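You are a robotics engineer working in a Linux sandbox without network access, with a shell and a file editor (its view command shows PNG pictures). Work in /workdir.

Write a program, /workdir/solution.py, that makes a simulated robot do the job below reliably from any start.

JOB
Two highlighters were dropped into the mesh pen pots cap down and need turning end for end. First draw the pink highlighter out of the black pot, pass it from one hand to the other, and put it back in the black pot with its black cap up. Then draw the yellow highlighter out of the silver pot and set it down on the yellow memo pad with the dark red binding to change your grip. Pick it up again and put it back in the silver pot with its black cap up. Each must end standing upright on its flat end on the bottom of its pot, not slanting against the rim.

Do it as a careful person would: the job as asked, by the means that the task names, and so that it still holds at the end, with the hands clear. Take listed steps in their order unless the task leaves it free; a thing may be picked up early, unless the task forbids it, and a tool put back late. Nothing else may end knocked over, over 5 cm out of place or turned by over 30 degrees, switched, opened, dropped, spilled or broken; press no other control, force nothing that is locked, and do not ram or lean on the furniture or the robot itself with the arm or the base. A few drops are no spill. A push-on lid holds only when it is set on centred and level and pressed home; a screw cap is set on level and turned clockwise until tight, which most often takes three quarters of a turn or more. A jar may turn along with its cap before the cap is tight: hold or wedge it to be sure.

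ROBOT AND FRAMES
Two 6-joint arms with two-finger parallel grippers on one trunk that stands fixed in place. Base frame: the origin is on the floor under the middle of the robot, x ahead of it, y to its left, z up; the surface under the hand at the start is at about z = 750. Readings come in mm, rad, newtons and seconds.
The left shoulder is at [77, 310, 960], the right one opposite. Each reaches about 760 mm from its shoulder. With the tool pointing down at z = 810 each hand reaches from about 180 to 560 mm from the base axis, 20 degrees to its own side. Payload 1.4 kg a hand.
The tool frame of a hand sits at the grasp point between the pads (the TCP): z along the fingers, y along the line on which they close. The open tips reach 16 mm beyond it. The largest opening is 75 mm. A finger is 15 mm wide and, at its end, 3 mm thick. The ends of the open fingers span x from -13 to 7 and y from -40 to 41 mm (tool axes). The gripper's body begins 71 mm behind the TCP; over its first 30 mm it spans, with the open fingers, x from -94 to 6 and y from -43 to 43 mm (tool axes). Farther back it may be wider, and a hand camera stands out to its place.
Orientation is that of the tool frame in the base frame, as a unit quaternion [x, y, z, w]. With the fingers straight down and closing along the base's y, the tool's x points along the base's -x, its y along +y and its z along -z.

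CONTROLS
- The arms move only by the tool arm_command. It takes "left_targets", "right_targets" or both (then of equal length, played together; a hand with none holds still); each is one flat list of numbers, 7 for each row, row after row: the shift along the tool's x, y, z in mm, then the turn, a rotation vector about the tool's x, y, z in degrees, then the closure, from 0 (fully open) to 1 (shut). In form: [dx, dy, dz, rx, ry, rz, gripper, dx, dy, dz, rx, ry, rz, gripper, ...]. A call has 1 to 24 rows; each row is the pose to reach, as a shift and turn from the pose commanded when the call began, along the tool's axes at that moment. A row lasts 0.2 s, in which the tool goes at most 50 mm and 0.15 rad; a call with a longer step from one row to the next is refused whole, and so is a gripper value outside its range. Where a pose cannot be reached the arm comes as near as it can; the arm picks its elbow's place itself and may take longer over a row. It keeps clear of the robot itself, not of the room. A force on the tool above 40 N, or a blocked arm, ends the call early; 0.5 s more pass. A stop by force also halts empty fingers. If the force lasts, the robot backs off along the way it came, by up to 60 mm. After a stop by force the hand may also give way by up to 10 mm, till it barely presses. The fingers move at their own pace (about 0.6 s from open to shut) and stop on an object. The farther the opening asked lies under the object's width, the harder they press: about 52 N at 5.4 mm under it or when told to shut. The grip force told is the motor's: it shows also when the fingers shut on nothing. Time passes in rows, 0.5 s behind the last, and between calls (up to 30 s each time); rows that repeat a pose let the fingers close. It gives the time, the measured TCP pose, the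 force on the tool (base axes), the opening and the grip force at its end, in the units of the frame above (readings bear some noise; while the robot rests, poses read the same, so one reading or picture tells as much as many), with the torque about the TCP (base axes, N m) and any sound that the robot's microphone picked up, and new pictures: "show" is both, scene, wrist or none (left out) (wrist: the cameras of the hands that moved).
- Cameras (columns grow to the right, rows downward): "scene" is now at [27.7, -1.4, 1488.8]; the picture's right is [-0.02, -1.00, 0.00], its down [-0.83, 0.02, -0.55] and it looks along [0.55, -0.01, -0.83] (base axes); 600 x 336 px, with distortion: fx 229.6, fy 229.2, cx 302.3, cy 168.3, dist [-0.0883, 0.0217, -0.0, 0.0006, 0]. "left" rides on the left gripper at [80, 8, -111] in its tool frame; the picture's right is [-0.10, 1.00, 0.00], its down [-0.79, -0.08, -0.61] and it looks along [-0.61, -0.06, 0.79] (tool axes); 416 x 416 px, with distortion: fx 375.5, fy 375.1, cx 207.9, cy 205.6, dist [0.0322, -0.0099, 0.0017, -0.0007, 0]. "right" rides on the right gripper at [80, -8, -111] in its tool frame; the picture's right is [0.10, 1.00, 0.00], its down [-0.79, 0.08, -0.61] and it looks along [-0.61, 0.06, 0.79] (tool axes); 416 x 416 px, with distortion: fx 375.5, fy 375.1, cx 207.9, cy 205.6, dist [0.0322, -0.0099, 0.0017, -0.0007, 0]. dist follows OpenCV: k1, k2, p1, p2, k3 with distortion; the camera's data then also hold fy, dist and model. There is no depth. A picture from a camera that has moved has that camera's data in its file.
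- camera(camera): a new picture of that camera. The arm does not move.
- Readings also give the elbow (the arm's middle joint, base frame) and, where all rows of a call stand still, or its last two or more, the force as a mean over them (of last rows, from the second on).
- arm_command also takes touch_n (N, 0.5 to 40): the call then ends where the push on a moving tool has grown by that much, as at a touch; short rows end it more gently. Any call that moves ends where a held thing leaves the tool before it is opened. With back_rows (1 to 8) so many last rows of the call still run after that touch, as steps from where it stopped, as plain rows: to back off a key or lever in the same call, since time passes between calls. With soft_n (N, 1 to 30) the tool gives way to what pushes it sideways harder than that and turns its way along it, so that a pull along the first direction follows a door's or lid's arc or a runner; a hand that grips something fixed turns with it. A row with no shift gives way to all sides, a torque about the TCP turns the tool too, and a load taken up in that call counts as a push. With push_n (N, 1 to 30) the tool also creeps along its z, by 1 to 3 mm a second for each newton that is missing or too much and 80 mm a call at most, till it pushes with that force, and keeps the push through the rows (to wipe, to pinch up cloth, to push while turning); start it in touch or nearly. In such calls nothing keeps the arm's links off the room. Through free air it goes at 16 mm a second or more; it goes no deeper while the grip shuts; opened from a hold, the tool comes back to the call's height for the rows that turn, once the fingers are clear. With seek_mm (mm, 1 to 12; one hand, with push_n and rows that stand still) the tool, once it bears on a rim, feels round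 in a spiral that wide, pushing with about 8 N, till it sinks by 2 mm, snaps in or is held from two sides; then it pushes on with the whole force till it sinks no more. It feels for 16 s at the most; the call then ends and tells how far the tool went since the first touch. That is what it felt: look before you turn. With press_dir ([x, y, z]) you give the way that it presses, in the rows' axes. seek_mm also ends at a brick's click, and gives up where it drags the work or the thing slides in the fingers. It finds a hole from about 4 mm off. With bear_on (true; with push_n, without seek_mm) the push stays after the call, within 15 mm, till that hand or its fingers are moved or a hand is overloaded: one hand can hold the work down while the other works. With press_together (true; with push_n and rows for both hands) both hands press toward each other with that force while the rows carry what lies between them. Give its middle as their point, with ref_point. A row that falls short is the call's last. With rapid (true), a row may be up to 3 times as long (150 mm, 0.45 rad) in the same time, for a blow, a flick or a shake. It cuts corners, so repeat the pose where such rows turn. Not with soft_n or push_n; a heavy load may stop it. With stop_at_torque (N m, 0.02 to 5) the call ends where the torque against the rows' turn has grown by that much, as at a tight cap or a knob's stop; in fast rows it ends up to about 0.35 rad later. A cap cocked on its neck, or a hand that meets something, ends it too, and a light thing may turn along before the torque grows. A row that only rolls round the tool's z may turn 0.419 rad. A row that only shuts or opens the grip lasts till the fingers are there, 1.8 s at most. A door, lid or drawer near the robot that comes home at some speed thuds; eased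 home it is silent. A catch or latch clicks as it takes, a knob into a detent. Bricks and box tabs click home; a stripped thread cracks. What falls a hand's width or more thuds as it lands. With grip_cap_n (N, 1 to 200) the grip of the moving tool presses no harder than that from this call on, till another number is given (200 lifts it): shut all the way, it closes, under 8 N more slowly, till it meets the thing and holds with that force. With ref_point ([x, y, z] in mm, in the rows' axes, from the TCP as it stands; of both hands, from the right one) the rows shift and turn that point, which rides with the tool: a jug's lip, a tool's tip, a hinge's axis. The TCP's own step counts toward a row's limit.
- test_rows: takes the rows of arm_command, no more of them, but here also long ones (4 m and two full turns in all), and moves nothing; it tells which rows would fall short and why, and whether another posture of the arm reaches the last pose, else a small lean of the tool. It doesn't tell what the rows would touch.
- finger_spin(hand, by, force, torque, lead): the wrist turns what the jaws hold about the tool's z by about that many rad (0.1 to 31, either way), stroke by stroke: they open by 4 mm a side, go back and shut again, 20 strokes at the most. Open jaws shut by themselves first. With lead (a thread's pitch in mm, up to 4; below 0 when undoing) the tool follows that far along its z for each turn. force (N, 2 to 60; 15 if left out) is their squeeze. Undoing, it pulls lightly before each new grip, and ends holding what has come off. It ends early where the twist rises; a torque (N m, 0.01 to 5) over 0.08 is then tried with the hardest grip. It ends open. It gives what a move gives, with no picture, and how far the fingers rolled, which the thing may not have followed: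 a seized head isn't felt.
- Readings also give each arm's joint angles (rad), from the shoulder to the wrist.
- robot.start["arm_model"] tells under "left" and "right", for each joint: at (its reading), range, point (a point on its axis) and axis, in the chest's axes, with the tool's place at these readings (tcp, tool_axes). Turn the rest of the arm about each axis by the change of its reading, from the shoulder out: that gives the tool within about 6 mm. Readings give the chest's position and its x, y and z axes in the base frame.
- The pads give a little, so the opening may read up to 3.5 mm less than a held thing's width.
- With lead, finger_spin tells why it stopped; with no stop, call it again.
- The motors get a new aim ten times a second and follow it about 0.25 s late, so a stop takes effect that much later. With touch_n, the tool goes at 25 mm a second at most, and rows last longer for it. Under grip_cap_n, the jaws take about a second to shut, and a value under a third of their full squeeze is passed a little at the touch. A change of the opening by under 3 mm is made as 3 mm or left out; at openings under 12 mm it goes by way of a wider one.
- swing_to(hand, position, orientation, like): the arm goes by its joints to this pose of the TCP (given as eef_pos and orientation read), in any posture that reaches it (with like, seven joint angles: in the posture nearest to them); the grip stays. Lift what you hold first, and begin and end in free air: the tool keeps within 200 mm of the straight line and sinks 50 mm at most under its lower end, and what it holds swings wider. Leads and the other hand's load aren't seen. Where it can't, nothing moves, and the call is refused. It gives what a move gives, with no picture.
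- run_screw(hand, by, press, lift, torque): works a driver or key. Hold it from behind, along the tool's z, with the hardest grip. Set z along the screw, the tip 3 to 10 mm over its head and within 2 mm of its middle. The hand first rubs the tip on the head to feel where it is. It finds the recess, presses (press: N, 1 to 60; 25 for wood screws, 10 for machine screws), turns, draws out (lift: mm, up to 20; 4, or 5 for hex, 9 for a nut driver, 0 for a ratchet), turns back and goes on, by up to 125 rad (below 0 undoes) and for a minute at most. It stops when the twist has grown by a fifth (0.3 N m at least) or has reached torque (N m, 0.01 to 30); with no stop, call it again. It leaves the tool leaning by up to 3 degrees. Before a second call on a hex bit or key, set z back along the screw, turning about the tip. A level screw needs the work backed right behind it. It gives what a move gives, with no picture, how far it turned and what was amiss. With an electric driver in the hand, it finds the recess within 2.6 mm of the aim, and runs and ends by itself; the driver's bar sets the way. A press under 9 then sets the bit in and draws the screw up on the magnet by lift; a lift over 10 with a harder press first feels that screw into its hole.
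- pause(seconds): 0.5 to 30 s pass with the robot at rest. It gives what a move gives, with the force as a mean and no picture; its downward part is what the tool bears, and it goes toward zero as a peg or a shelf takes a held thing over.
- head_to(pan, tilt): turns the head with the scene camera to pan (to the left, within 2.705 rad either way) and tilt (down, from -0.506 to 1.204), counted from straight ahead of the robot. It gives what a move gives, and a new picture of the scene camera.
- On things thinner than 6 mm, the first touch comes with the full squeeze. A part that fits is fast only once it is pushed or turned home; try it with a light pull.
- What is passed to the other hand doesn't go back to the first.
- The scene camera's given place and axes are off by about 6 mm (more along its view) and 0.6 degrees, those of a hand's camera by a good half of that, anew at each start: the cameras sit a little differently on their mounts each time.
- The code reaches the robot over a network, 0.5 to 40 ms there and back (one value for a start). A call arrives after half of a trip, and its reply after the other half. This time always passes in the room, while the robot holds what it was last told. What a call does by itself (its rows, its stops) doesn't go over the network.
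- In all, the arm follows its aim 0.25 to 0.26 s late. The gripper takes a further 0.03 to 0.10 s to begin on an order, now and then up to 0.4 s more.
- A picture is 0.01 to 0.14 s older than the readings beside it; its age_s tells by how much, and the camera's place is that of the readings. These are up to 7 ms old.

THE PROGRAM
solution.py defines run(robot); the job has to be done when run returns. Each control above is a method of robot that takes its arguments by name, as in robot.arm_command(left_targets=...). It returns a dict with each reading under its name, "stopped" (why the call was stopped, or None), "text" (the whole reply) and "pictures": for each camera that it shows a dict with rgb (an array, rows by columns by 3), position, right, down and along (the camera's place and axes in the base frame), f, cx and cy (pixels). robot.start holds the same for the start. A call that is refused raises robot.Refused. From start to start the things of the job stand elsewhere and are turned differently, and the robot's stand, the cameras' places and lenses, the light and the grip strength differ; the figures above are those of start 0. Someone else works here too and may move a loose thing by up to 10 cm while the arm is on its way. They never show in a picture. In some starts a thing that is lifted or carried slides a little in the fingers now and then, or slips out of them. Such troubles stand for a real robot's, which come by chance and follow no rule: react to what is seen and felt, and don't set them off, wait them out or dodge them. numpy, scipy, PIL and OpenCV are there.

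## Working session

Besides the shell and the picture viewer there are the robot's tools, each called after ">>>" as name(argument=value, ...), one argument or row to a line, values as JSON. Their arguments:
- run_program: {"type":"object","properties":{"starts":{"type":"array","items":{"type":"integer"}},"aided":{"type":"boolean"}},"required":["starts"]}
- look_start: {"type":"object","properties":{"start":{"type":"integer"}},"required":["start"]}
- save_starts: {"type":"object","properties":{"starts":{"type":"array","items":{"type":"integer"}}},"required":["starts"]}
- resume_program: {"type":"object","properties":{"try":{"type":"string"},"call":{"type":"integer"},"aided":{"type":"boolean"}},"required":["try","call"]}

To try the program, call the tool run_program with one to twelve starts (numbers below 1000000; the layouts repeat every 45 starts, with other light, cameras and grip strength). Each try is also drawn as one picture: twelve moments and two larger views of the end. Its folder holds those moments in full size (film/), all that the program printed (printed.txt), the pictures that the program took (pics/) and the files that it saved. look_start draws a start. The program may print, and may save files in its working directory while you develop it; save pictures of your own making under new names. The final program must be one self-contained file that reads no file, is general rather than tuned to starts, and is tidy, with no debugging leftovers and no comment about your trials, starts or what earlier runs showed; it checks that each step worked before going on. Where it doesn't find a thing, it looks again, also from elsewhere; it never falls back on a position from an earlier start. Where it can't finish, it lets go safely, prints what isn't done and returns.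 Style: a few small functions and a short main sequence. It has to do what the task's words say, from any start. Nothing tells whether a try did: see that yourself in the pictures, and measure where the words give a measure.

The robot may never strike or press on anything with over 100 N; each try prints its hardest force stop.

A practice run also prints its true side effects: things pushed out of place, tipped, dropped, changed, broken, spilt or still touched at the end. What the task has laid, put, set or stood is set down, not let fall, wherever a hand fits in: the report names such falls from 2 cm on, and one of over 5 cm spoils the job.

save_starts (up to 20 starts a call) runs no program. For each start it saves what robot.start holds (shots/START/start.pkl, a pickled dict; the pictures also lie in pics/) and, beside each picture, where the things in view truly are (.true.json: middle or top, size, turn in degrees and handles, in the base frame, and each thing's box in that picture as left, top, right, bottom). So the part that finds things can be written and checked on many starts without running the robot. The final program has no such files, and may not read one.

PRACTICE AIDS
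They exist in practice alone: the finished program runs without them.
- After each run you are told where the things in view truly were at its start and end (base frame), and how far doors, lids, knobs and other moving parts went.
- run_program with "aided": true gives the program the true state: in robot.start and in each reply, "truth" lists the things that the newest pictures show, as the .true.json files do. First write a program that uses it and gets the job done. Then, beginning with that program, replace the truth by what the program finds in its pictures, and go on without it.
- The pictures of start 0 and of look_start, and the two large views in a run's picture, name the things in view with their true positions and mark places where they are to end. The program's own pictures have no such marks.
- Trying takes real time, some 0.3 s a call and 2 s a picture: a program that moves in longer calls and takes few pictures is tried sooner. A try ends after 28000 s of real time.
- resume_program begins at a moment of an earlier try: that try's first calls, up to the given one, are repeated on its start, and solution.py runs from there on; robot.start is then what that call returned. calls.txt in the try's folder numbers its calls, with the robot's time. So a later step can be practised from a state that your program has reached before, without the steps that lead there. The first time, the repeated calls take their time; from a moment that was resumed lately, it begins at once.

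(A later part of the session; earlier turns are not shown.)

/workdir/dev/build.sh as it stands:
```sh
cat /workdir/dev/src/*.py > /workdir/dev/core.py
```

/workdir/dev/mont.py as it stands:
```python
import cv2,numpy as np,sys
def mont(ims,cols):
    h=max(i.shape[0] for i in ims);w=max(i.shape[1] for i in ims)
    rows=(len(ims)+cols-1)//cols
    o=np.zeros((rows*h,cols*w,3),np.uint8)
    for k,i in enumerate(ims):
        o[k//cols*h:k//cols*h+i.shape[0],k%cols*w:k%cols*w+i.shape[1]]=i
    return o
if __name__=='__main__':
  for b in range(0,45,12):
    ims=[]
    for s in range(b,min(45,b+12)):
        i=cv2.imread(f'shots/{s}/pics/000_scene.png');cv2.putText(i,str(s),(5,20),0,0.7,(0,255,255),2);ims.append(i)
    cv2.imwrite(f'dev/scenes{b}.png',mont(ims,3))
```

```bash
cd /workdir && cat > solution.py <<'EOF'
import sys
sys.path.insert(0, '/workdir/dev')
from wrap import run
EOF
sh dev/build.sh; wc -l dev/src/*.py dev/core.py; cat dev/wrap.py; cat dev/src/a_geometry.py dev/src/b_vision.py
```

```text
   101 dev/src/a_geometry.py
   234 dev/src/b_vision.py
   190 dev/src/c_arms.py
   135 dev/src/d_desk.py
   255 dev/src/e_looking.py
   284 dev/src/f_steps.py
    71 dev/src/g_main.py
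  1270 dev/core.py
  2540 total
"development wrapper: logs replies, prints a trace and saves overlays"
import sys,os,pickle,time,traceback
import core
from core import *
from mont import mont
np.set_printoptions(precision=1,suppress=True,linewidth=200)
LOG=[];SHOTS=[];STATE={'t':0,'n':0};TR=None
def note(*a):
    TR.write(f"[{STATE['n']} {STATE['t']:.0f}s] "+' '.join(str(x) for x in a)+'\n');TR.flush()
class Proxy:
    def __init__(s,r): s.r=r;s.start=r.start;s.Refused=r.Refused
    def __getattr__(s,n):
        def f(**k):
            r=getattr(s.r,n)(**k);STATE['t']=r.get('t',STATE['t']);STATE['n']+=1
            LOG.append((n,k,{a:b for a,b in r.items() if a not in('pictures','arm_model')}))
            if r.get('stopped'): note('STOPPED',r['stopped'])
            return r
        return f
def pen(T): return f'mid{pen_point(T)} ax{T[:3,2]*100} tilt {np.degrees(np.arccos(T[2,2].clip(-1,1))):.1f}'
def overlay(v,name,pose,label):
    S=2 if v.image.shape[1]<500 else 1.38
    im=(v.image*1.25).clip(0,255).astype(np.uint8)[...,::-1].copy();im[v.hidden>0]=im[v.hidden>0]//2+np.uint8([50,0,0])
    im=cv2.resize(im,None,fx=S,fy=S,interpolation=cv2.INTER_CUBIC)
    if pose is not None:
        P,px,n,w=trace(v,name,pose,2)
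        for a,ww in zip(v.project(apply(pose,P)),w): cv2.circle(im,tuple(((a+.5)*S).clip(-9,3000).astype(int)),2,(0,255,0) if ww>.5 else(0,0,255),-1)
    k=len(SHOTS);cv2.putText(im,f'{k} c{STATE["n"]} {label}',(5,28),0,.95,(255,255,0),2);SHOTS.append(1);cv2.imwrite(f'ov/{k:03d}.jpg',im)
CASES=[]
def hook(obj,name,after=None,before=None):
    f=getattr(obj,name)
    def g(*a,**k):
        if before: before(*a,**k)
        r=f(*a,**k)
        if after: after(r,*a,**k)
        return r
    setattr(obj,name,g)
def pack(v): return (v.lens,v.pose.copy(),v.image[0,0]*0+v.image.sum((0,1))/np.maximum(v.lens['rgb'].sum((0,1)),1),np.packbits(v.hidden))
def a_fit(r,views,name,pose,*a):
    if sys._getframe(2).f_code.co_name=='inspect_pen' and a[1][0]==4: return
    note(' fit',len(SHOTS),name,f'share {r[1]:.2f} moved',between(pose,r[0])*[1,1,1,57.3,57.3,57.3],pen(r[0]) if name in POT_OF else r[0][:3,3])
    CASES.append(dict(k=len(SHOTS),name=name,views=[pack(v) for v in views],pose=pose,args=a,out=r))
    for v in views: overlay(v,name,r[0],f'{name} {r[1]:.2f}')
def a_match(r,views,name,poses,least):
    sc=scores(views,name,poses).max() if len(poses) else 0
    if r is None or sc<.45: note(' match',name,f'{sc:.2f}','' if r is not None else 'NONE')
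    if r is None:
        CASES.append(dict(k=len(SHOTS),name=name,views=[pack(v) for v in views],pose=None))
        overlay(views[0],name,None,f'NO {name} {sc:.2f}')
def a_cheap(r,cost,what):
    if what!='take the pen' and (what!='get a view' or np.asarray(cost)[r]>9) and np.ndim(cost)+(len(cost)!=6)>1: note(' plan',what,f'{np.asarray(cost)[r]:.1f}',[int(x) for x in r])
def a_glide(r,arm,tool,pace=20,tolerance=3):
    note(' glide',arm.name,'miss',between(arm.pose(),tool)*[1,1,1,57.3,57.3,57.3],"tol",tolerance,'at',tool[:3,3])
def ang(h): 
    f=h[:3,2]*(-1 if by_cap(h) else 1);e=pen_point(h,PEN_LENGTH*by_cap(h))
    return f'alpha {np.degrees(np.arctan2(f[0],f[2])):.1f} skew {f[1]*57.3:.1f} end {e} {"cap" if by_cap(h) else "flat"}'
def install():
    hook(core,'fit',a_fit);hook(core,'best_match',a_match);hook(core,'cheapest',a_cheap);hook(Arm,'glide',a_glide)
    hook(Arm,'grip',lambda r,arm,o:note(' grip',arm.name,o,'gap',arm.gap))
    hook(core,'watch_held',lambda r,h,n,l:note(' held',h.name,ang(h.held)))
    hook(core,'close_on',before=lambda d,arm,p,g,o:note('CLOSE_ON',arm.name,ang(g),pen(p)))
    hook(core,'survey',lambda r,d:note('CAL',*[f'{a.name} {a.errors[:7]/DEG} {a.errors[7:10]} {a.errors[10:]/DEG}' for a in d.arms],{n:T[:3,3].round(1).tolist() for n,T in d.things.items()}))
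    for n in('pick','hand_over','lay','stand','put_aside','locate','carry_pot','recover'):
        hook(core,n,before=lambda *a,n=n:note(n.upper(),*[x if isinstance(x,str) else x.name for x in a if isinstance(x,(str,Arm))]))
    def say(*a): note('PRINT',*a);print(f"[{STATE['n']}]",*a)
    core.print=say
def run(robot,main=None):
    global TR
    os.makedirs('ov',exist_ok=True);TR=open('trace.txt','w');install();t=time.process_time()
    try: (main or core.run)(Proxy(robot))
    except Exception: note(traceback.format_exc());print(traceback.format_exc()[-600:])
    finally:
        note('cpu',time.process_time()-t);pickle.dump((LOG,CASES),open('log.pkl','wb'))
"""Turn two highlighters end for end in their pen pots.

The hand cameras first calibrate both arms on the pad and the pots. Each highlighter is then
taken through its steps one at a time, and every step starts from what is seen and felt.
Lengths are in mm and angles in rad; poses are 4x4 matrices, or arrays of them, in the base frame.
"""
from contextlib import suppress
from itertools import islice

import cv2
import numpy as np
from scipy.spatial.distance import cdist
from scipy.spatial.transform import Rotation

X, Y, Z = np.eye(3)
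DEG = np.pi / 180
TABLE = 750.0
PAD_HALF, PAD_TOP, BINDING = np.array([52.5, 74.0]), 8.0, 22.2  # the binding lies along +y
POT_FLOOR, POT_RIM, POT_WALL, POT_RADIUS = 4.0, 98.0, 38.0, 41.0
PEN_LENGTH, PEN_BARREL, PEN_RADIUS = 128.5, 92.5, 7.5  # z runs from the flat end to the cap
POT_OF = {"pink": "black pot", "yellow": "silver pot"}


class Setback(Exception):
    """A step did not work."""


# ---------------------------------------------------------------- geometry

def norm(v):
    return np.linalg.norm(v, axis=-1)


def unit(v):
    return v / np.maximum(norm(v), 1e-9)[..., None]


def along(amount, axis):
    return np.asarray(amount, float)[..., None] * axis


def circle(n):
    angle = np.arange(n) * 2 * np.pi / n
    return along(np.cos(angle), X) + along(np.sin(angle), Y)


def grid(*axes):
    return np.stack(np.meshgrid(*axes, indexing="ij"), -1).reshape(-1, len(axes)).astype(float)


def rigid(shift=(0, 0, 0), turn=(0, 0, 0)):
    """Poses from shifts and rotation vectors."""
    shift, turn = np.broadcast_arrays(shift, turn)
    pose = np.zeros(shift.shape[:-1] + (4, 4))
    rotation = Rotation.from_rotvec(np.array(turn, float).reshape(-1, 3)).as_matrix()
    pose[..., :3, :3] = rotation.reshape(shift.shape[:-1] + (3, 3))
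    pose[..., :3, 3], pose[..., 3, 3] = shift, 1
    return pose


def spins(n):
    return rigid(turn=along(np.arange(n) * 2 * np.pi / n, Z))


def frame(origin, z, near_x=(0.8, 0.6, 0.01)):
    """Poses from an origin and a z axis, with x as near as it can be to near_x."""
    origin, z, near_x = np.broadcast_arrays(origin, unit(z), near_x)
    y = unit(np.cross(z, near_x))
    pose = rigid(origin)
    pose[..., :3, :3] = np.stack([np.cross(y, z), y, z], -1)
    return pose


def inverse(pose):
    return np.linalg.inv(pose)


def apply(pose, points):
    return points @ pose[..., :3, :3].swapaxes(-1, -2) + pose[..., None, :3, 3]


def between(a, b):
    """Shift and rotation vector that lead from a to b, in the axes of a."""
    step = inverse(a) @ b
    return np.concatenate([step[..., :3, 3], Rotation.from_matrix(step[..., :3, :3]).as_rotvec()], -1)


def pen_point(pen, distance=PEN_LENGTH / 2):
    return pen[..., :3, 3] + distance * pen[..., :3, 2]


def minimise(misfit, x, sigma, outlier, steps=3):
    """Gauss-Newton with a Cauchy loss, and a Gaussian prior around zero."""
    for _ in range(steps):
        r = misfit(x)
        jacobian = np.stack([misfit(x + dx) - r for dx in np.diag(sigma * 1e-3)], 1) * 1e3
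        weighted = jacobian.T / (1 + (r / outlier) ** 2)
        x = x - sigma * np.linalg.solve(weighted @ jacobian + np.eye(len(x)), weighted @ r + x / sigma)
    return x



# ---------------------------------------------------------------- vision

WOOD = np.float32([100, 78, 42])
# For each surface: a feature of (r, g, b) that rises across its edge, from outside to inside.
EDGE = {
    "pink": lambda r, g, b: np.clip(np.minimum(r - g, 0.3 * r + 0.7 * b - g), 0, 60),
    "yellow": lambda r, g, b: np.clip(g - 1.4 * b - 0.2 * r, 0, 60) + np.clip(g - 0.62 * r - 0.38 * b, 0, 25),
    "dark": lambda r, g, b: -np.maximum(r, g).clip(None, 90),
    "pad": lambda r, g, b: g / 2,
    "black pot": lambda r, g, b: -np.clip(np.maximum(r - b, 0.8 * (g - 110)), -25, 90),
    "silver pot": lambda r, g, b: -np.clip(r - b, -25, 90),
}
# For each surface: margins by which (r, g, b), as shares of their sum s, pass for its colour.
COLOUR = {
    "pink": lambda r, g, b, s: [(r - g - 0.07) / 0.05, (b - g - 0.04) / 0.03, (s - 70) / 40],
    "yellow": lambda r, g, b, s: [(g - 0.62 * r - 0.38 * b - 0.07) / 0.06, (1.3 * r - g) / 0.03, (s - 100) / 40],
    "dark": lambda r, g, b, s: [(150 - s) / 50],
    "pad": lambda r, g, b, s: [(0.29 - b) / 0.02, (b - 0.16) / 0.02, (g - 0.9 * r) / 0.02, (s - 260) / 50],
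    "binding": lambda r, g, b, s: [(r - g - 0.08) / 0.04, (b - 0.8 * g) / 0.03],
    "black pot": lambda r, g, b, s: [(b - 0.26) / 0.05, (230 - s) / 60],
    "silver pot": lambda r, g, b, s: [(b - 0.27) / 0.05, (s - 180) / 50, (640 - s) / 60],
}
STAR = unit(grid(*[[-1, 0, 1]] * 3))


def camera_pose(picture):
    return frame(picture["position"], np.array(picture["along"], float), picture["right"])


def wood_colours(rgb):
    """A sample of the pixels that show the desk: the reddest of the brown and yellow ones."""
    pixels = cv2.blur(rgb, (5, 5))[::6, ::6].reshape(-1, 3) + np.float32(1)
    r, g, b = pixels.T
    warm = pixels[(r > 1.4 * b) & (g > 1.25 * b) & (r > 25)]
    redness = warm[:, 0] / warm[:, 1]
    return warm[redness > 0.9 * np.percentile(np.r_[redness, 1], 80)]


class Camera:
    """Balances the colours of one camera's pictures on the wood that it has seen so far."""

    def __init__(self):
        self.wood, self.views = WOOD[None], []

    def view(self, picture, pose):
        self.wood = np.r_[self.wood, wood_colours(picture["rgb"])]
        self.views.append(View(picture, pose, picture["rgb"] * (WOOD / np.median(self.wood, 0))))
        return self.views[-1]


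class View:
    """A colour-balanced image, with its lens and the pose that it was taken from."""

    def __init__(self, lens, pose, image):
        self.lens, self.pose, self.image = lens, pose, image.astype(np.float32)
        self.hidden = np.zeros(image.shape[:2], np.uint8)

    def project(self, points):
        local = (points - self.pose[:3, 3]) @ self.pose[:3, :3]
        depth = np.maximum(local[..., 2], 1)
        x, y = local[..., 0] / depth, local[..., 1] / depth
        k1, k2, p1, p2, k3 = self.lens["dist"]
        rr = np.minimum(x * x + y * y, 3)
        k = 1 + rr * (k1 + rr * (k2 + rr * k3))
        u = x * k + 2 * p1 * x * y + p2 * (rr + 2 * x * x)
        v = y * k + 2 * p2 * x * y + p1 * (rr + 2 * y * y)
        return np.stack([self.lens["f"] * u + self.lens["cx"], self.lens["fy"] * v + self.lens["cy"]], -1)

    def hide(self, centres, radii):
        """Mark the hull of these spheres as covered."""
        points = (centres[:, None] + radii[:, None, None] * STAR).reshape(-1, 3)
        points = points[(points - self.pose[:3, 3]) @ self.pose[:3, 2] > 20]
        if len(points):
            cv2.fillConvexPoly(self.hidden, cv2.convexHull(self.project(points).round().astype(np.int32)), 1)

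    def read(self, plane, pixels):
        """Values at the pixels; NaN outside the picture and where it is covered."""
        plane = np.where(self.hidden, np.float32(np.nan), plane)
        parts = np.array_split(pixels.astype(np.float32), len(pixels) // 30000 + 1)
        return np.vstack([cv2.remap(plane, part, None, cv2.INTER_LINEAR, borderValue=np.nan) for part in parts])

    def likeness(self, colour, points):
        """How well the colour at the points fits, from -1 to 1; NaN where they are not seen."""
        soft = cv2.GaussianBlur(self.image, (0, 0), self.lens["f"] / 300)
        total = soft.sum(-1) + 1
        margin = np.min(COLOUR[colour](*cv2.split(soft / total[..., None]), total), 0)
        return self.read(cv2.GaussianBlur(margin.clip(-1, 1), (0, 0), 1), self.project(points))

    def edges(self, surface, points, outward, reach):
        """The strongest edge within reach of each outline point: pixel, normal and weight."""
        pixel = self.project(points)
        tangent = unit(self.project(points + 0.5 * unit(np.cross(outward, points - self.pose[:3, 3]))) - pixel)
        normal = tangent[:, ::-1] * [1, -1]
        normal *= np.sign(np.sum((self.project(points + 0.5 * outward) - pixel) * normal, 1))[:, None]
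        steps = np.arange(-reach - 1, reach + 1.1, 0.5)
        plane = cv2.GaussianBlur(EDGE[surface](*cv2.split(self.image)), (0, 0), 0.7)
        line = pixel[:, None] + steps[:, None] * normal[:, None]
        profile = np.mean([self.read(plane, line + k * tangent[:, None]) for k in range(-2, 3)], 0)
        drop, steps = np.nan_to_num(profile[:, :-2] - profile[:, 2:]), steps[1:-1]
        best = np.argmax(drop * np.exp(-0.5 * (steps / reach) ** 2), 1).clip(1, len(steps) - 2)
        a, b, c = (drop[np.arange(len(best)), best + k] for k in (-1, 0, 1))
        offset = steps[best] + np.clip(0.25 * (a - c) / np.minimum(a - 2 * b + c, -1e-6), -0.5, 0.5)
        return pixel + offset[:, None] * normal, normal, np.clip((b - 2) / 8, 0, 1)


# Outlines are lists of (points, outward directions) in a thing's axes, as seen from an eye.

def silhouette(points, tangent, outward, eye):
    normal = unit(np.cross(tangent, points - eye))
    return points, normal * np.sign(np.sum(normal * outward, -1))[:, None]


def band(eye, radius, height, half_width, half_height, n, sense=1):
    radial = circle(n)
    points, normal = silhouette(radius * radial + height * Z, np.cross(Z, radial), sense * radial, eye)
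    across = np.tanh(4 * np.sum(normal * radial, 1))[:, None] * radial
    return points + half_width * across + along(half_height * np.tanh(4 * normal[:, 2]), Z), normal


def flanks(eye, radius, heights):
    angles = np.arctan2(eye[1], eye[0]) + np.arccos(radius / max(norm(eye[:2]), radius)) * np.array([-1, 1])
    sides = along(np.cos(angles), X) + along(np.sin(angles), Y)
    return [(radius * side + along(heights, Z), np.tile(side, (len(heights), 1))) for side in sides]


def pen_end(eye, height, sense, facing):
    """The near (facing 1) or far (facing -1) half of a circle round the pen."""
    radial = apply(frame((0, 0, 0), Z, facing * eye), circle(24)[np.arange(-4, 5)])
    return silhouette(PEN_RADIUS * radial + height * Z, np.cross(Z, radial), sense * Z, eye)


def pot_outline(eye):
    return [band(eye, 39.4, 92.6, 1.65, 3.15, 60), band(eye, 39.4, 92.6, 1.65, 3.15, 40, -1),
            band(eye, 40.0, 4.2, 1.3, 4.2, 60)] + flanks(eye, 39.7, np.linspace(15, 82, 10))


def pad_outline(eye):
    corners = np.c_[[[1, 1], [-1, 1], [-1, -1], [1, -1]] * PAD_HALF, [PAD_TOP] * 4]
    corners[:2, 1] -= BINDING
    return [silhouette(np.linspace(a, b, 22)[1:-1], b - a, np.cross(b - a, Z), eye)
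            for a, b in zip(corners, np.roll(corners, -1, 0))]


def barrel_outline(eye):
    return flanks(eye, PEN_RADIUS, np.linspace(3, PEN_BARREL - 3, 22)) + [
        pen_end(eye, 0, -1, np.sign(eye[2])), pen_end(eye, PEN_BARREL, 1, 1)]


def cap_outline(eye):
    return flanks(eye, PEN_RADIUS, np.linspace(PEN_BARREL + 3, PEN_LENGTH - 5, 7))


def finger_outline(eye):
    lines = (([6.2, 40.5, 13], [6.2, 43, -2], Y), ([-5.8, 37.5, 12], [-22.8, 37.5, -5], -Y),
             ([6.2, 38.3, 14], [6.2, 39.7, 14], Z))
    return [silhouette(np.linspace(a, b, 10) * mirror, np.subtract(b, a) * mirror, outward * mirror, eye)
            for a, b, outward in lines for mirror in ([1, 1, 1], [1, -1, 1])]


OUTLINES = {"pad": {"pad": pad_outline}, "fingers": {"dark": finger_outline},
            **{pot: {pot: pot_outline} for pot in POT_OF.values()},
            **{pen: {pen: barrel_outline, "dark": cap_outline} for pen in POT_OF}}


def trace(view, name, pose, reach):
    """A thing's outline points, with the pixel, normal and weight of the edge found near each."""
    parts = []
    for surface, outline in OUTLINES[name].items():
        points, outward = map(np.vstack, zip(*outline((inverse(pose) @ view.pose)[:3, 3])))
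        parts.append((points, *view.edges(surface, apply(pose, points), outward @ pose[:3, :3].T, reach)))
    return [np.concatenate(column) for column in zip(*parts)]


def fit(views, name, pose, axes, shift, turn, reaches=(8, 5, 3, 2, 2)):
    """Move a pose until its outline lies on the edges; also gives the share of it that then does.

    It shifts and turns in the given axes by about the given amounts. The result holds for the
    first view: the others may be a little out of place, and edges may look a little wide.
    """
    sigma = np.r_[shift * np.ones(3), turn * np.ones(3), np.tile([1.5, 1.5, 1.5, 0.15], len(views))]
    sigma[6:9] = 1e-3
    x, local = np.zeros(len(sigma)), inverse(axes) @ pose

    def seen(x, k):
        return rigid(x[6 + 4 * k:9 + 4 * k]) @ axes @ rigid(x[:3], x[3:6]) @ local

    def gaps(x):
        return np.concatenate([np.sum((views[k].project(apply(seen(x, k), points)) - pixel) * normal, 1) + x[9 + 4 * k]
                               for k, (points, pixel, normal, _) in enumerate(traces)])

    for reach in reaches:
        traces = [trace(view, name, seen(x, k), reach) for k, view in enumerate(views)]
        weight = np.concatenate([entry[-1] for entry in traces])
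        x = minimise(lambda x: weight * gaps(x), x, sigma, reach / 4)
    return seen(x, 0), np.mean(weight * (abs(gaps(x)) < 1))


def probes(name):
    """Points in a thing's axes, each set with a colour and how much it counts for or against.

    The x axis of a round thing faces the camera.
    """
    if name in POT_OF:
        barrel = np.linspace(4, 88, 12)
        return [(name, grid([0], [-3.5, 0, 3.5], barrel), 0.5), (name, grid([0], [-12, 12], barrel[::2]), -0.35),
                (name, along([-12, 104], Z), -0.15), ("dark", along([102, 112, 122], Z), 0.1)]
    if name == "pad":
        around = np.r_[grid([-62, 62], [-60, -10, 40], [0]), grid([-40, 0, 40], [-84, 62], [0])]
        return [("pad", grid([-44, 0, 44], [-66, -10, 44], [PAD_TOP]), 0.35), ("pad", around, -0.45),
                ("binding", grid([-42, 0, 42], [63], [PAD_TOP]), 0.2)]
    half = circle(24)[np.arange(-6, 7)]
    around = np.r_[49 * half, -49 * half + 96 * Z, grid([0], [-49, 49], [25, 50, 75])]
    return [(name, 39.4 * circle(32) + 92.6 * Z, 0.25), (name, np.r_[34 * circle(12), 18 * circle(6)] + 4 * Z, 0.25),
            (name, around, -0.5)]


def scores(views, name, poses):
    """How well the colours in the views fit each pose: 1 at best, 0 for an even surface."""
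    total = 0
    for view in views:
        origins = poses[:, :3, 3]
        facing = poses if name == "pad" else frame(origins, poses[:, :3, 2], view.pose[:3, 3] - origins)
        for colour, points, weight in probes(name):
            total = total + weight * np.nan_to_num(view.likeness(colour, apply(facing, points))).mean(1)
    return total / len(views)


def showing(view, colour, points):
    """The points that show this colour, 400 at most."""
    likeness = np.nan_to_num(view.likeness(colour, points[:, None])[:, 0])
    points = points[likeness > max(0.5 * likeness.max(), 0)]
    return points[::len(points) // 400 + 1]
```

```bash
cd /workdir && cat dev/src/c_arms.py dev/src/d_desk.py
```

```text
# ---------------------------------------------------------------- arms

LOW = np.array([-2.583, -1.535, 0.49, -1.535, 0.2, -2.059])
HIGH = np.array([3.019, 2.059, 2.8, 1.535, 2.94, 2.059])
FRICTION = np.array([0.11, 0.38, 0.22, 0.15, 0.25, 0.19]) * DEG  # how far each joint trails its aim
# Spread of an arm's errors: joint offsets, wrist sag, base shift, base tilt, camera turn.
ERRORS = np.r_[np.array([0.8, 1.1, 1.1, 2.2, 2.2, 2.4, 0.7]) * DEG, 4, 4, 2, [0.7 * DEG] * 2, [0.35 * DEG] * 3]
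FLANGE = frame([166.3, 0, -44], X, -Z)
WIDE, AJAR, SHUT = 75.0, 40.0, 0.0  # openings of the fingers
STANDOFF = 75.0  # how far from a grip the hand begins and ends its straight way
# Spheres that fill a finger (x, z, radius) and the rest of the hand (x, y, z, radius).
FINGER = np.array([[4.5, 14.3, 1.7], [-1.5, 14.3, 1.7], [4.5, 8, 2.3], [-7.5, 8, 2.3], [4, 1, 3], [-13, 1, 3],
                   [3, -10, 4.5], [-23, -10, 4.5], [1, -22, 7], [-35, -22, 7], [-2, -38, 11], [-28, -38, 11],
                   [-54, -38, 11], [-5, -54, 14], [-35, -54, 14], [-62, -54, 14], [-82, -54, 12]])
PALM = np.r_[grid([-74, -44, -14], [-24, 24], [-80], [30]), grid([-44], [0], [-115, -145, -170], [40])]
STALK = np.array([[15, 0, -140, 18], [42, 0, -140, 18], [68, 0, -138, 18], [88, 0, -120, 32]])
WRIST = np.array([[0, 0, 0, 48], [45, 0, 0, 48], [74, 0, 75, 45]])
LIGHT = np.array([1, 0, 0, 1, 1, 1])  # the joints that bear little weight; the others move in jerks
MM_AND_DEGREES = np.repeat([1, 1 / DEG], 3)


def links(side, q):
    """Poses of the shoulder, the elbow, the wrist and the tool at these joint angles."""
    a, b, c, d, e, f = np.moveaxis(q, -1, 0)
    shoulder = rigid([60, 300 * side, 960], along(-side * a, Z)) @ rigid(20 * X, along(b, Y))
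    elbow = shoulder @ rigid(264 * Z, along(c - np.pi / 2, Y))
    wrist = elbow @ rigid([245, 0, 60], along(d, Y))
    hand = wrist @ rigid(74 * X, along(side * (e - np.pi / 2), Z)) @ rigid(turn=along(-side * f, X))
    return shoulder, elbow, wrist, hand @ FLANGE


def joints_for(side, tool):
    """Joint angles for tool poses; the elbow comes out straight where they are too far."""
    hand = tool @ inverse(FLANGE)
    x, y, z = np.moveaxis(hand[..., :3, 3] - [60, 300 * side, 960], -1, 0)
    yaw = np.arctan2(y, x)
    m = rigid(turn=along(-yaw, Z)) @ hand
    pitch, swing = np.arctan2(-m[..., 2, 0], m[..., 0, 0]), np.arcsin(m[..., 1, 0].clip(-1, 1))
    out, up = np.hypot(x, y) - 20 - 74 * np.cos(pitch), z + 74 * np.sin(pitch)
    upper, fore = 264, np.hypot(245, 60)
    bend = np.arccos(np.clip((out ** 2 + up ** 2 - upper ** 2 - fore ** 2) / (2 * upper * fore), -1, 1))
    b = np.arctan2(out, up) - np.arctan2(fore * np.sin(bend), upper + fore * np.cos(bend))
    c = bend + np.arctan2(60, 245)
    return np.stack([-side * yaw, b, c, pitch - b - c + np.pi / 2, np.pi / 2 + side * swing,
                     side * np.arctan2(m[..., 1, 2], m[..., 1, 1])], -1)


def slack(q):
    return np.minimum(q - LOW, HIGH - q)


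class Arm:
    """One arm. Its q are joint readings; its poses are true ones, after the errors found so far."""

    def __init__(self, robot, name, side):
        self.robot, self.name, self.side, self.camera = robot, name, side, Camera()
        self.errors, self.opening = np.zeros(len(ERRORS)), WIDE
        self.held = None  # the pose of a held pen, in the tool's axes
        self.claims = []  # postures that the other arm has to leave room for
        self.shunned = []  # postures in which something went wrong
        self.retreat = None  # the pose in free air that the hand goes straight to from a tight place
        self.read(robot.start)
        self.aim, self.lead, self.trim = self.q, np.zeros(6), np.zeros(6)
        self.mount = inverse(self.pose()) @ camera_pose(robot.start["pictures"][name])

    def read(self, reply):
        self.q, self.gap = np.delete(reply[self.name + "_joint angles"], 2), reply[self.name + "_finger_gap"]

    def base(self):
        pivot = rigid([60, 300 * self.side, 920])
        return pivot @ rigid(self.errors[7:10], [*self.errors[10:12], 0]) @ inverse(pivot)

    def offsets(self, q):
        return self.errors[:6] + along(self.errors[6] * np.sin(q[..., 1:4].sum(-1)), np.eye(6)[3])

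    def frames(self, q):
        return self.base() @ np.array(links(self.side, q + self.offsets(q)))

    def pose(self, q=None):
        return self.frames(self.q if q is None else q)[-1]

    def eye(self, q):
        return self.pose(q) @ rigid(turn=self.errors[12:]) @ self.mount

    def solve(self, tool):
        q = joints_for(self.side, inverse(self.base()) @ tool)
        return q - self.offsets(q - self.errors[:6])

    def parts(self, q, opening):
        """The arm as groups of spheres (centres, radii), the two fingers first."""
        shoulder, elbow, wrist, tool = self.frames(q)
        x, z, r = FINGER.T
        groups = [(tool, np.c_[x, sign * (opening / 2 + r), z, r]) for sign in (-1, 1)]
        groups += [(tool, PALM), (tool, STALK), (wrist, WRIST),
                   (elbow, grid([60, 120, 180], [0], [55], [50])), (shoulder, grid([0], [0], [130, 200, 264], [55]))]
        return [(apply(pose, spheres[:, :3]), spheres[:, 3]) for pose, spheres in groups]

    def spheres(self, q, opening, held=None):
        parts = self.parts(q, opening)
        if held is not None:
            parts.append((apply(self.pose(q) @ held, along(np.linspace(4, PEN_LENGTH - 4, 9), Z)), np.full(9, 9.0)))
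        return np.concatenate([centres for centres, _ in parts], -2), np.concatenate([radii for _, radii in parts])

    def self_room(self, q):
        """How far the hand stays from the chest and from its own shoulder and upper arm."""
        shoulder, _, _, tool = self.frames(q)
        hand = np.r_[PALM, STALK, [[0, 0, 0, 30], [-44, 0, -220, 48]]]
        centres = apply(tool, hand[:, :3])
        local = apply(inverse(shoulder), centres)
        from_arm = norm(local - along(local[..., 2].clip(-100, 264), Z)) - 70
        return (np.minimum(from_arm, norm((abs(centres[..., :2]) - [120, 170]).clip(0))) - hand[:, 3]).min(-1)

    def call(self, control, aims, **options):
        rows = between(links(self.side, self.aim)[-1], links(self.side, np.array(aims))[-1]) * MM_AND_DEGREES
        rows = np.c_[rows, np.full(len(rows), 1 - self.opening / WIDE)]
        try:
            return control(**{self.name + "_targets": rows.ravel().tolist()}, **options)
        except self.robot.Refused as why:
            raise Setback(f"the {self.name} arm refused a move: {why}") from why

    def allows(self, path):
        return "fall short" not in self.call(self.robot.test_rows, path[::-2][::-1])["text"]

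    def send(self, aims, show="none"):
        """One move of the arm; it raises a setback after a stop, a short row or a slip."""
        reply = self.call(self.robot.arm_command, aims, show=show)
        self.read(reply)
        self.aim = aims[-1]
        short = "out of reach" in reply["text"] or abs(self.aim - self.q).max() > 10 * DEG
        trouble = reply["stopped"] or short and "it fell short"
        if trouble:
            self.aim, self.trim = self.q, np.zeros(6)
        if self.held is not None and self.gap < PEN_RADIUS:
            self.held, trouble = None, "the pen slipped out"
        if trouble:
            raise Setback(f"{self.name} arm: {trouble}")
        return reply

    def follow(self, path, pace):
        """Go through finely spaced postures, leading the friction, by about pace mm a row."""
        aims = [self.aim]
        for q, step in zip(path, np.diff(np.vstack([self.q, path]), axis=0)):
            self.lead = np.clip(self.lead + 8 * step, -FRICTION, FRICTION)
            aims.append(q + self.lead + self.trim)
        tools = links(self.side, np.array(aims))[-1]
        steps = between(tools[:-1], tools[1:])
        effort = np.max([norm(steps[:, :3]) / pace, norm(steps[:, 3:]) / 0.14, abs(np.diff(aims, axis=0)).max(1) / 0.15], 0)
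        effort = np.r_[0, np.cumsum(effort + 1e-6)]
        marks = np.r_[np.linspace(0, effort[-1], int(effort[-1]) + 2)[1:], effort[-1]]
        rows = np.stack([np.interp(marks, effort, joint) for joint in np.transpose(aims)], 1)
        for part in np.array_split(rows, len(rows) // 22 + 1):
            self.send(part)

    def glide(self, tool, pace=20, tolerance=3.0):
        """Go straight to a pose, then make up for what the soft joints leave undone."""
        start = self.pose()
        steps = np.linspace(0, between(start, tool), 30)[1:]
        path = self.solve(start @ rigid(steps[:, :3], steps[:, 3:]))
        if slack(path[-1]).min() < -0.02 or abs(np.diff(path, axis=0)).max() > 0.1:
            raise Setback(f"the {self.name} hand cannot go straight there")
        self.follow(path, pace)
        for _ in range(6):
            miss = between(self.pose(), tool) * MM_AND_DEGREES
            if norm(miss) < tolerance:
                break
            jacobian = (between(self.pose(), self.pose(self.q + np.diag(LIGHT) / 1e3)) * MM_AND_DEGREES).T * 1e3
            step = np.linalg.pinv(jacobian, 1e-6) @ miss
            if norm(miss - jacobian @ step) > 0.85 * tolerance:
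                step = 0.7 * (path[-1] - self.q)
                self.trim = self.trim + 0.8 * step
            before, self.lead = self.lead, np.clip(self.lead + 3 * step, -FRICTION, FRICTION)
            self.send(self.aim + along([0.5, 1, 1], 0.8 * step + self.lead - before))

    def withdraw(self):
        if self.retreat is not None:
            tool, self.retreat = self.retreat, None
            self.glide(tool, tolerance=10)

    def grip(self, opening):
        self.opening = opening
        self.send([self.aim] * 2)

    def let_go(self, *openings):
        """Open by these stages, and back off along the fingers."""
        self.held, self.claims, self.retreat = None, [], self.pose() @ rigid(-STANDOFF * Z)
        for opening in openings:
            self.grip(opening)
        self.withdraw()


# ---------------------------------------------------------------- the desk, and ways across it

FAR = 5000
# Boxes (low corner, high corner) that the arms stay out of: the desk's sides and back, the trunk.
KEEP_OUT = np.array([[[-FAR, 400, 0], [FAR, FAR, 930]], [[-FAR, 540, 0], [FAR, FAR, FAR]],
                     [[250, -FAR, 0], [FAR, -470, 1100]], [[720, -FAR, 0], [FAR, FAR, 1000]],
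                     [[-FAR, -170, 0], [70, 170, FAR]]])
RANDOM = np.random.default_rng(0)


def distance_to(name, pose, points):
    local = (points - pose[:3, 3]) @ pose[:3, :3]
    if name == "pad":
        return norm((abs(local) - [*PAD_HALF, PAD_TOP]).clip(0))
    radius, half = (PEN_RADIUS, PEN_LENGTH / 2) if name in POT_OF else (POT_RADIUS, POT_RIM / 2)
    return np.hypot((norm(local[..., :2]) - radius).clip(0), (abs(local[..., 2] - half) - half).clip(0))


def distance_to_spheres(centres, radii, points):
    parts = np.array_split(points.reshape(-1, 3), points.size // 30000 + 1)
    return np.concatenate([(cdist(part, centres) - radii).min(1) for part in parts]).reshape(points.shape[:-1])


def cheapest(cost, what):
    """The index of the lowest cost."""
    if not np.isfinite(cost).any():
        raise Setback(f"there is no way to {what}")
    return np.unravel_index(np.argmin(cost), np.shape(cost))


class Desk:
    """The two arms, and what is known of the things before them."""

    def __init__(self, robot):
        self.robot, self.camera = robot, Camera()
        self.arms = left, right = Arm(robot, "left", 1), Arm(robot, "right", -1)
        left.other, right.other = right, left
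        self.floor = TABLE + 125  # the arms stay this high until they are calibrated
        self.things = {}  # poses of the pad, the pots and the pens that no hand holds
        self.sightings = []  # (name, arm, its joints, the thing's pose in its camera's axes)
        self.homes = {}  # where a pot belongs that has been carried nearer
        self.takers = {}  # the arm that a pen has been passed to
        self.put_on_pad = False  # whether a pen has just been let go over the pad
        self.laid = False  # whether the yellow pen has rested on the pad

    def distances(self, points, other):
        """From the points to the desk, the zones, each thing and, if one is given, the other arm."""
        yield points[..., 2] - self.floor
        for low, high in KEEP_OUT:
            yield norm(np.maximum(low - points, points - high).clip(0))
        for name, pose in self.things.items():
            yield distance_to(name, pose, points)
        for q in [other.q] + other.claims if other else []:
            yield distance_to_spheres(*other.spheres(q, other.gap, other.held), points) - 15

    def room(self, arm, q, opening, held=None, other=None):
        centres, radii = arm.spheres(q, opening, held)
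        return np.array([arm.self_room(q)] + [(distance - radii).min(-1) for distance in self.distances(centres, other)])

    def rate(self, arm, tools, opening=AJAR, margin=0, other=None):
        """The cost of tool poses: it rises near joint limits and obstacles, and is infinite beyond."""
        q, cost = arm.solve(tools), np.full(tools.shape[:-2], np.inf)
        within = slack(q).min(-1) > 0.06
        if within.any():
            room = self.room(arm, q[within], opening, None, other) - margin
            strain = np.exp(-slack(q[within]) / 0.2).sum(-1) + np.exp(-room.clip(0) / 5).sum(0)
            strain += sum(6 * np.exp(-(norm(q[within] - posture) / 0.2) ** 2) for posture in arm.shunned)
            cost[within] = np.where(room.min(0) > 0, strain, np.inf)
        return cost

    def rate_visits(self, arm, tools, lift, opening=AJAR):
        """The cost of reaching tool poses along the fingers, and of lifting from there."""
        cost = np.zeros(tools.shape[:-2])
        for stops in (tools, tools @ rigid(-20 * Z), tools @ rigid(-STANDOFF * Z), rigid(lift) @ tools):
            possible = np.isfinite(cost)
            cost[possible] += self.rate(arm, stops[possible], opening)
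        return cost

    def routes(self, arm, goal):
        """Clear ways to a posture: first the direct one, then wider and wider detours."""
        def room(q):
            return self.room(arm, q, max(arm.opening, arm.gap), arm.held, arm.other)

        ends = room(np.array([arm.q, goal]))
        for count, spread in [(1, 0)] + [(40, spread) for spread in np.geomspace(0.12, 0.9, 12)]:
            corners = np.tile(np.linspace(arm.q, goal, 4), (count, 1, 1))
            corners[:, 1:3] += spread * (RANDOM.normal(size=(count, 1, 6)) + 0.5 * RANDOM.normal(size=(count, 2, 6)))
            corners[:, 1:3] = corners[:, 1:3].clip(LOW + 0.03, HIGH - 0.03)
            paths = np.concatenate([np.linspace(corners[:, k], corners[:, k + 1], 12, axis=1) for k in range(3)], 1)
            gone = np.cumsum(norm(np.diff(arm.pose(paths)[..., :3, 3], axis=1, prepend=arm.pose()[:3, 3] + 0 * paths[:, :1, :3])), 1)
            need = np.minimum(ends[:, :1, None] - 2 + 0.15 * gone, ends[:, 1:, None] - 2 + 0.15 * (gone[:, -1:] - gone))
            clear = (room(paths) > need.clip(None, 25)).all((0, 2))
            if clear.any():
                yield paths[clear][norm(np.diff(paths[clear], axis=1)).sum(1).argmin()]

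    def travel(self, arm, tool):
        goal = arm.solve(tool)
        path = next(filter(arm.allows, self.routes(arm, goal)), None)
        if path is None:
            arm.shunned.append(goal)
            raise Setback(f"the {arm.name} arm finds no clear way")
        arm.trim = np.zeros(6)
        arm.follow(path, 45)

    def park(self, arm):
        tool = frame([320, 380 * arm.side, 1040], np.array([0.3, 0, -1]), -X)
        if abs(arm.solve(tool) - arm.q).max() > 0.15:
            self.travel(arm, tool)

    def calibrate(self):
        """Find the arms' errors with which everything sighted stands level on the desk, and still."""
        names, arms, q, seen = (np.array(column) for column in zip(*self.sightings))
        pairs = [pair for name in set(names) for pair in zip(*[np.flatnonzero(names == name)[k:] for k in (0, 1)])]
        before, after = np.array(pairs, int).reshape(-1, 2).T
        pad = names == "pad"

        def sighted(errors):
            for arm, own in zip(self.arms, errors.reshape(2, -1)):
                arm.errors = own
            return np.where((arms == self.arms[0])[:, None, None], *[arm.eye(q) for arm in self.arms]) @ seen

        def misfit(errors):
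            poses = sighted(errors)
            moved = poses[after] - poses[before]
            tilt = poses[:, :2, 2] / np.where(pad, 0.25 * DEG, 0.6 * DEG)[:, None]
            turned = moved[pad[after], :2, 0] / (0.25 * DEG)
            return np.r_[tilt.ravel(), poses[:, 2, 3] - TABLE, moved[:, :2, 3].ravel(), turned.ravel()]

        errors = np.concatenate([arm.errors for arm in self.arms])
        for outlier in (8, 4, 2):
            errors = minimise(misfit, errors, np.tile(ERRORS, 2), outlier)
        for name, pose in zip(names, sighted(errors)):
            self.things[name] = frame([*pose[:2, 3], TABLE], Z, pose[:3, 0])
```

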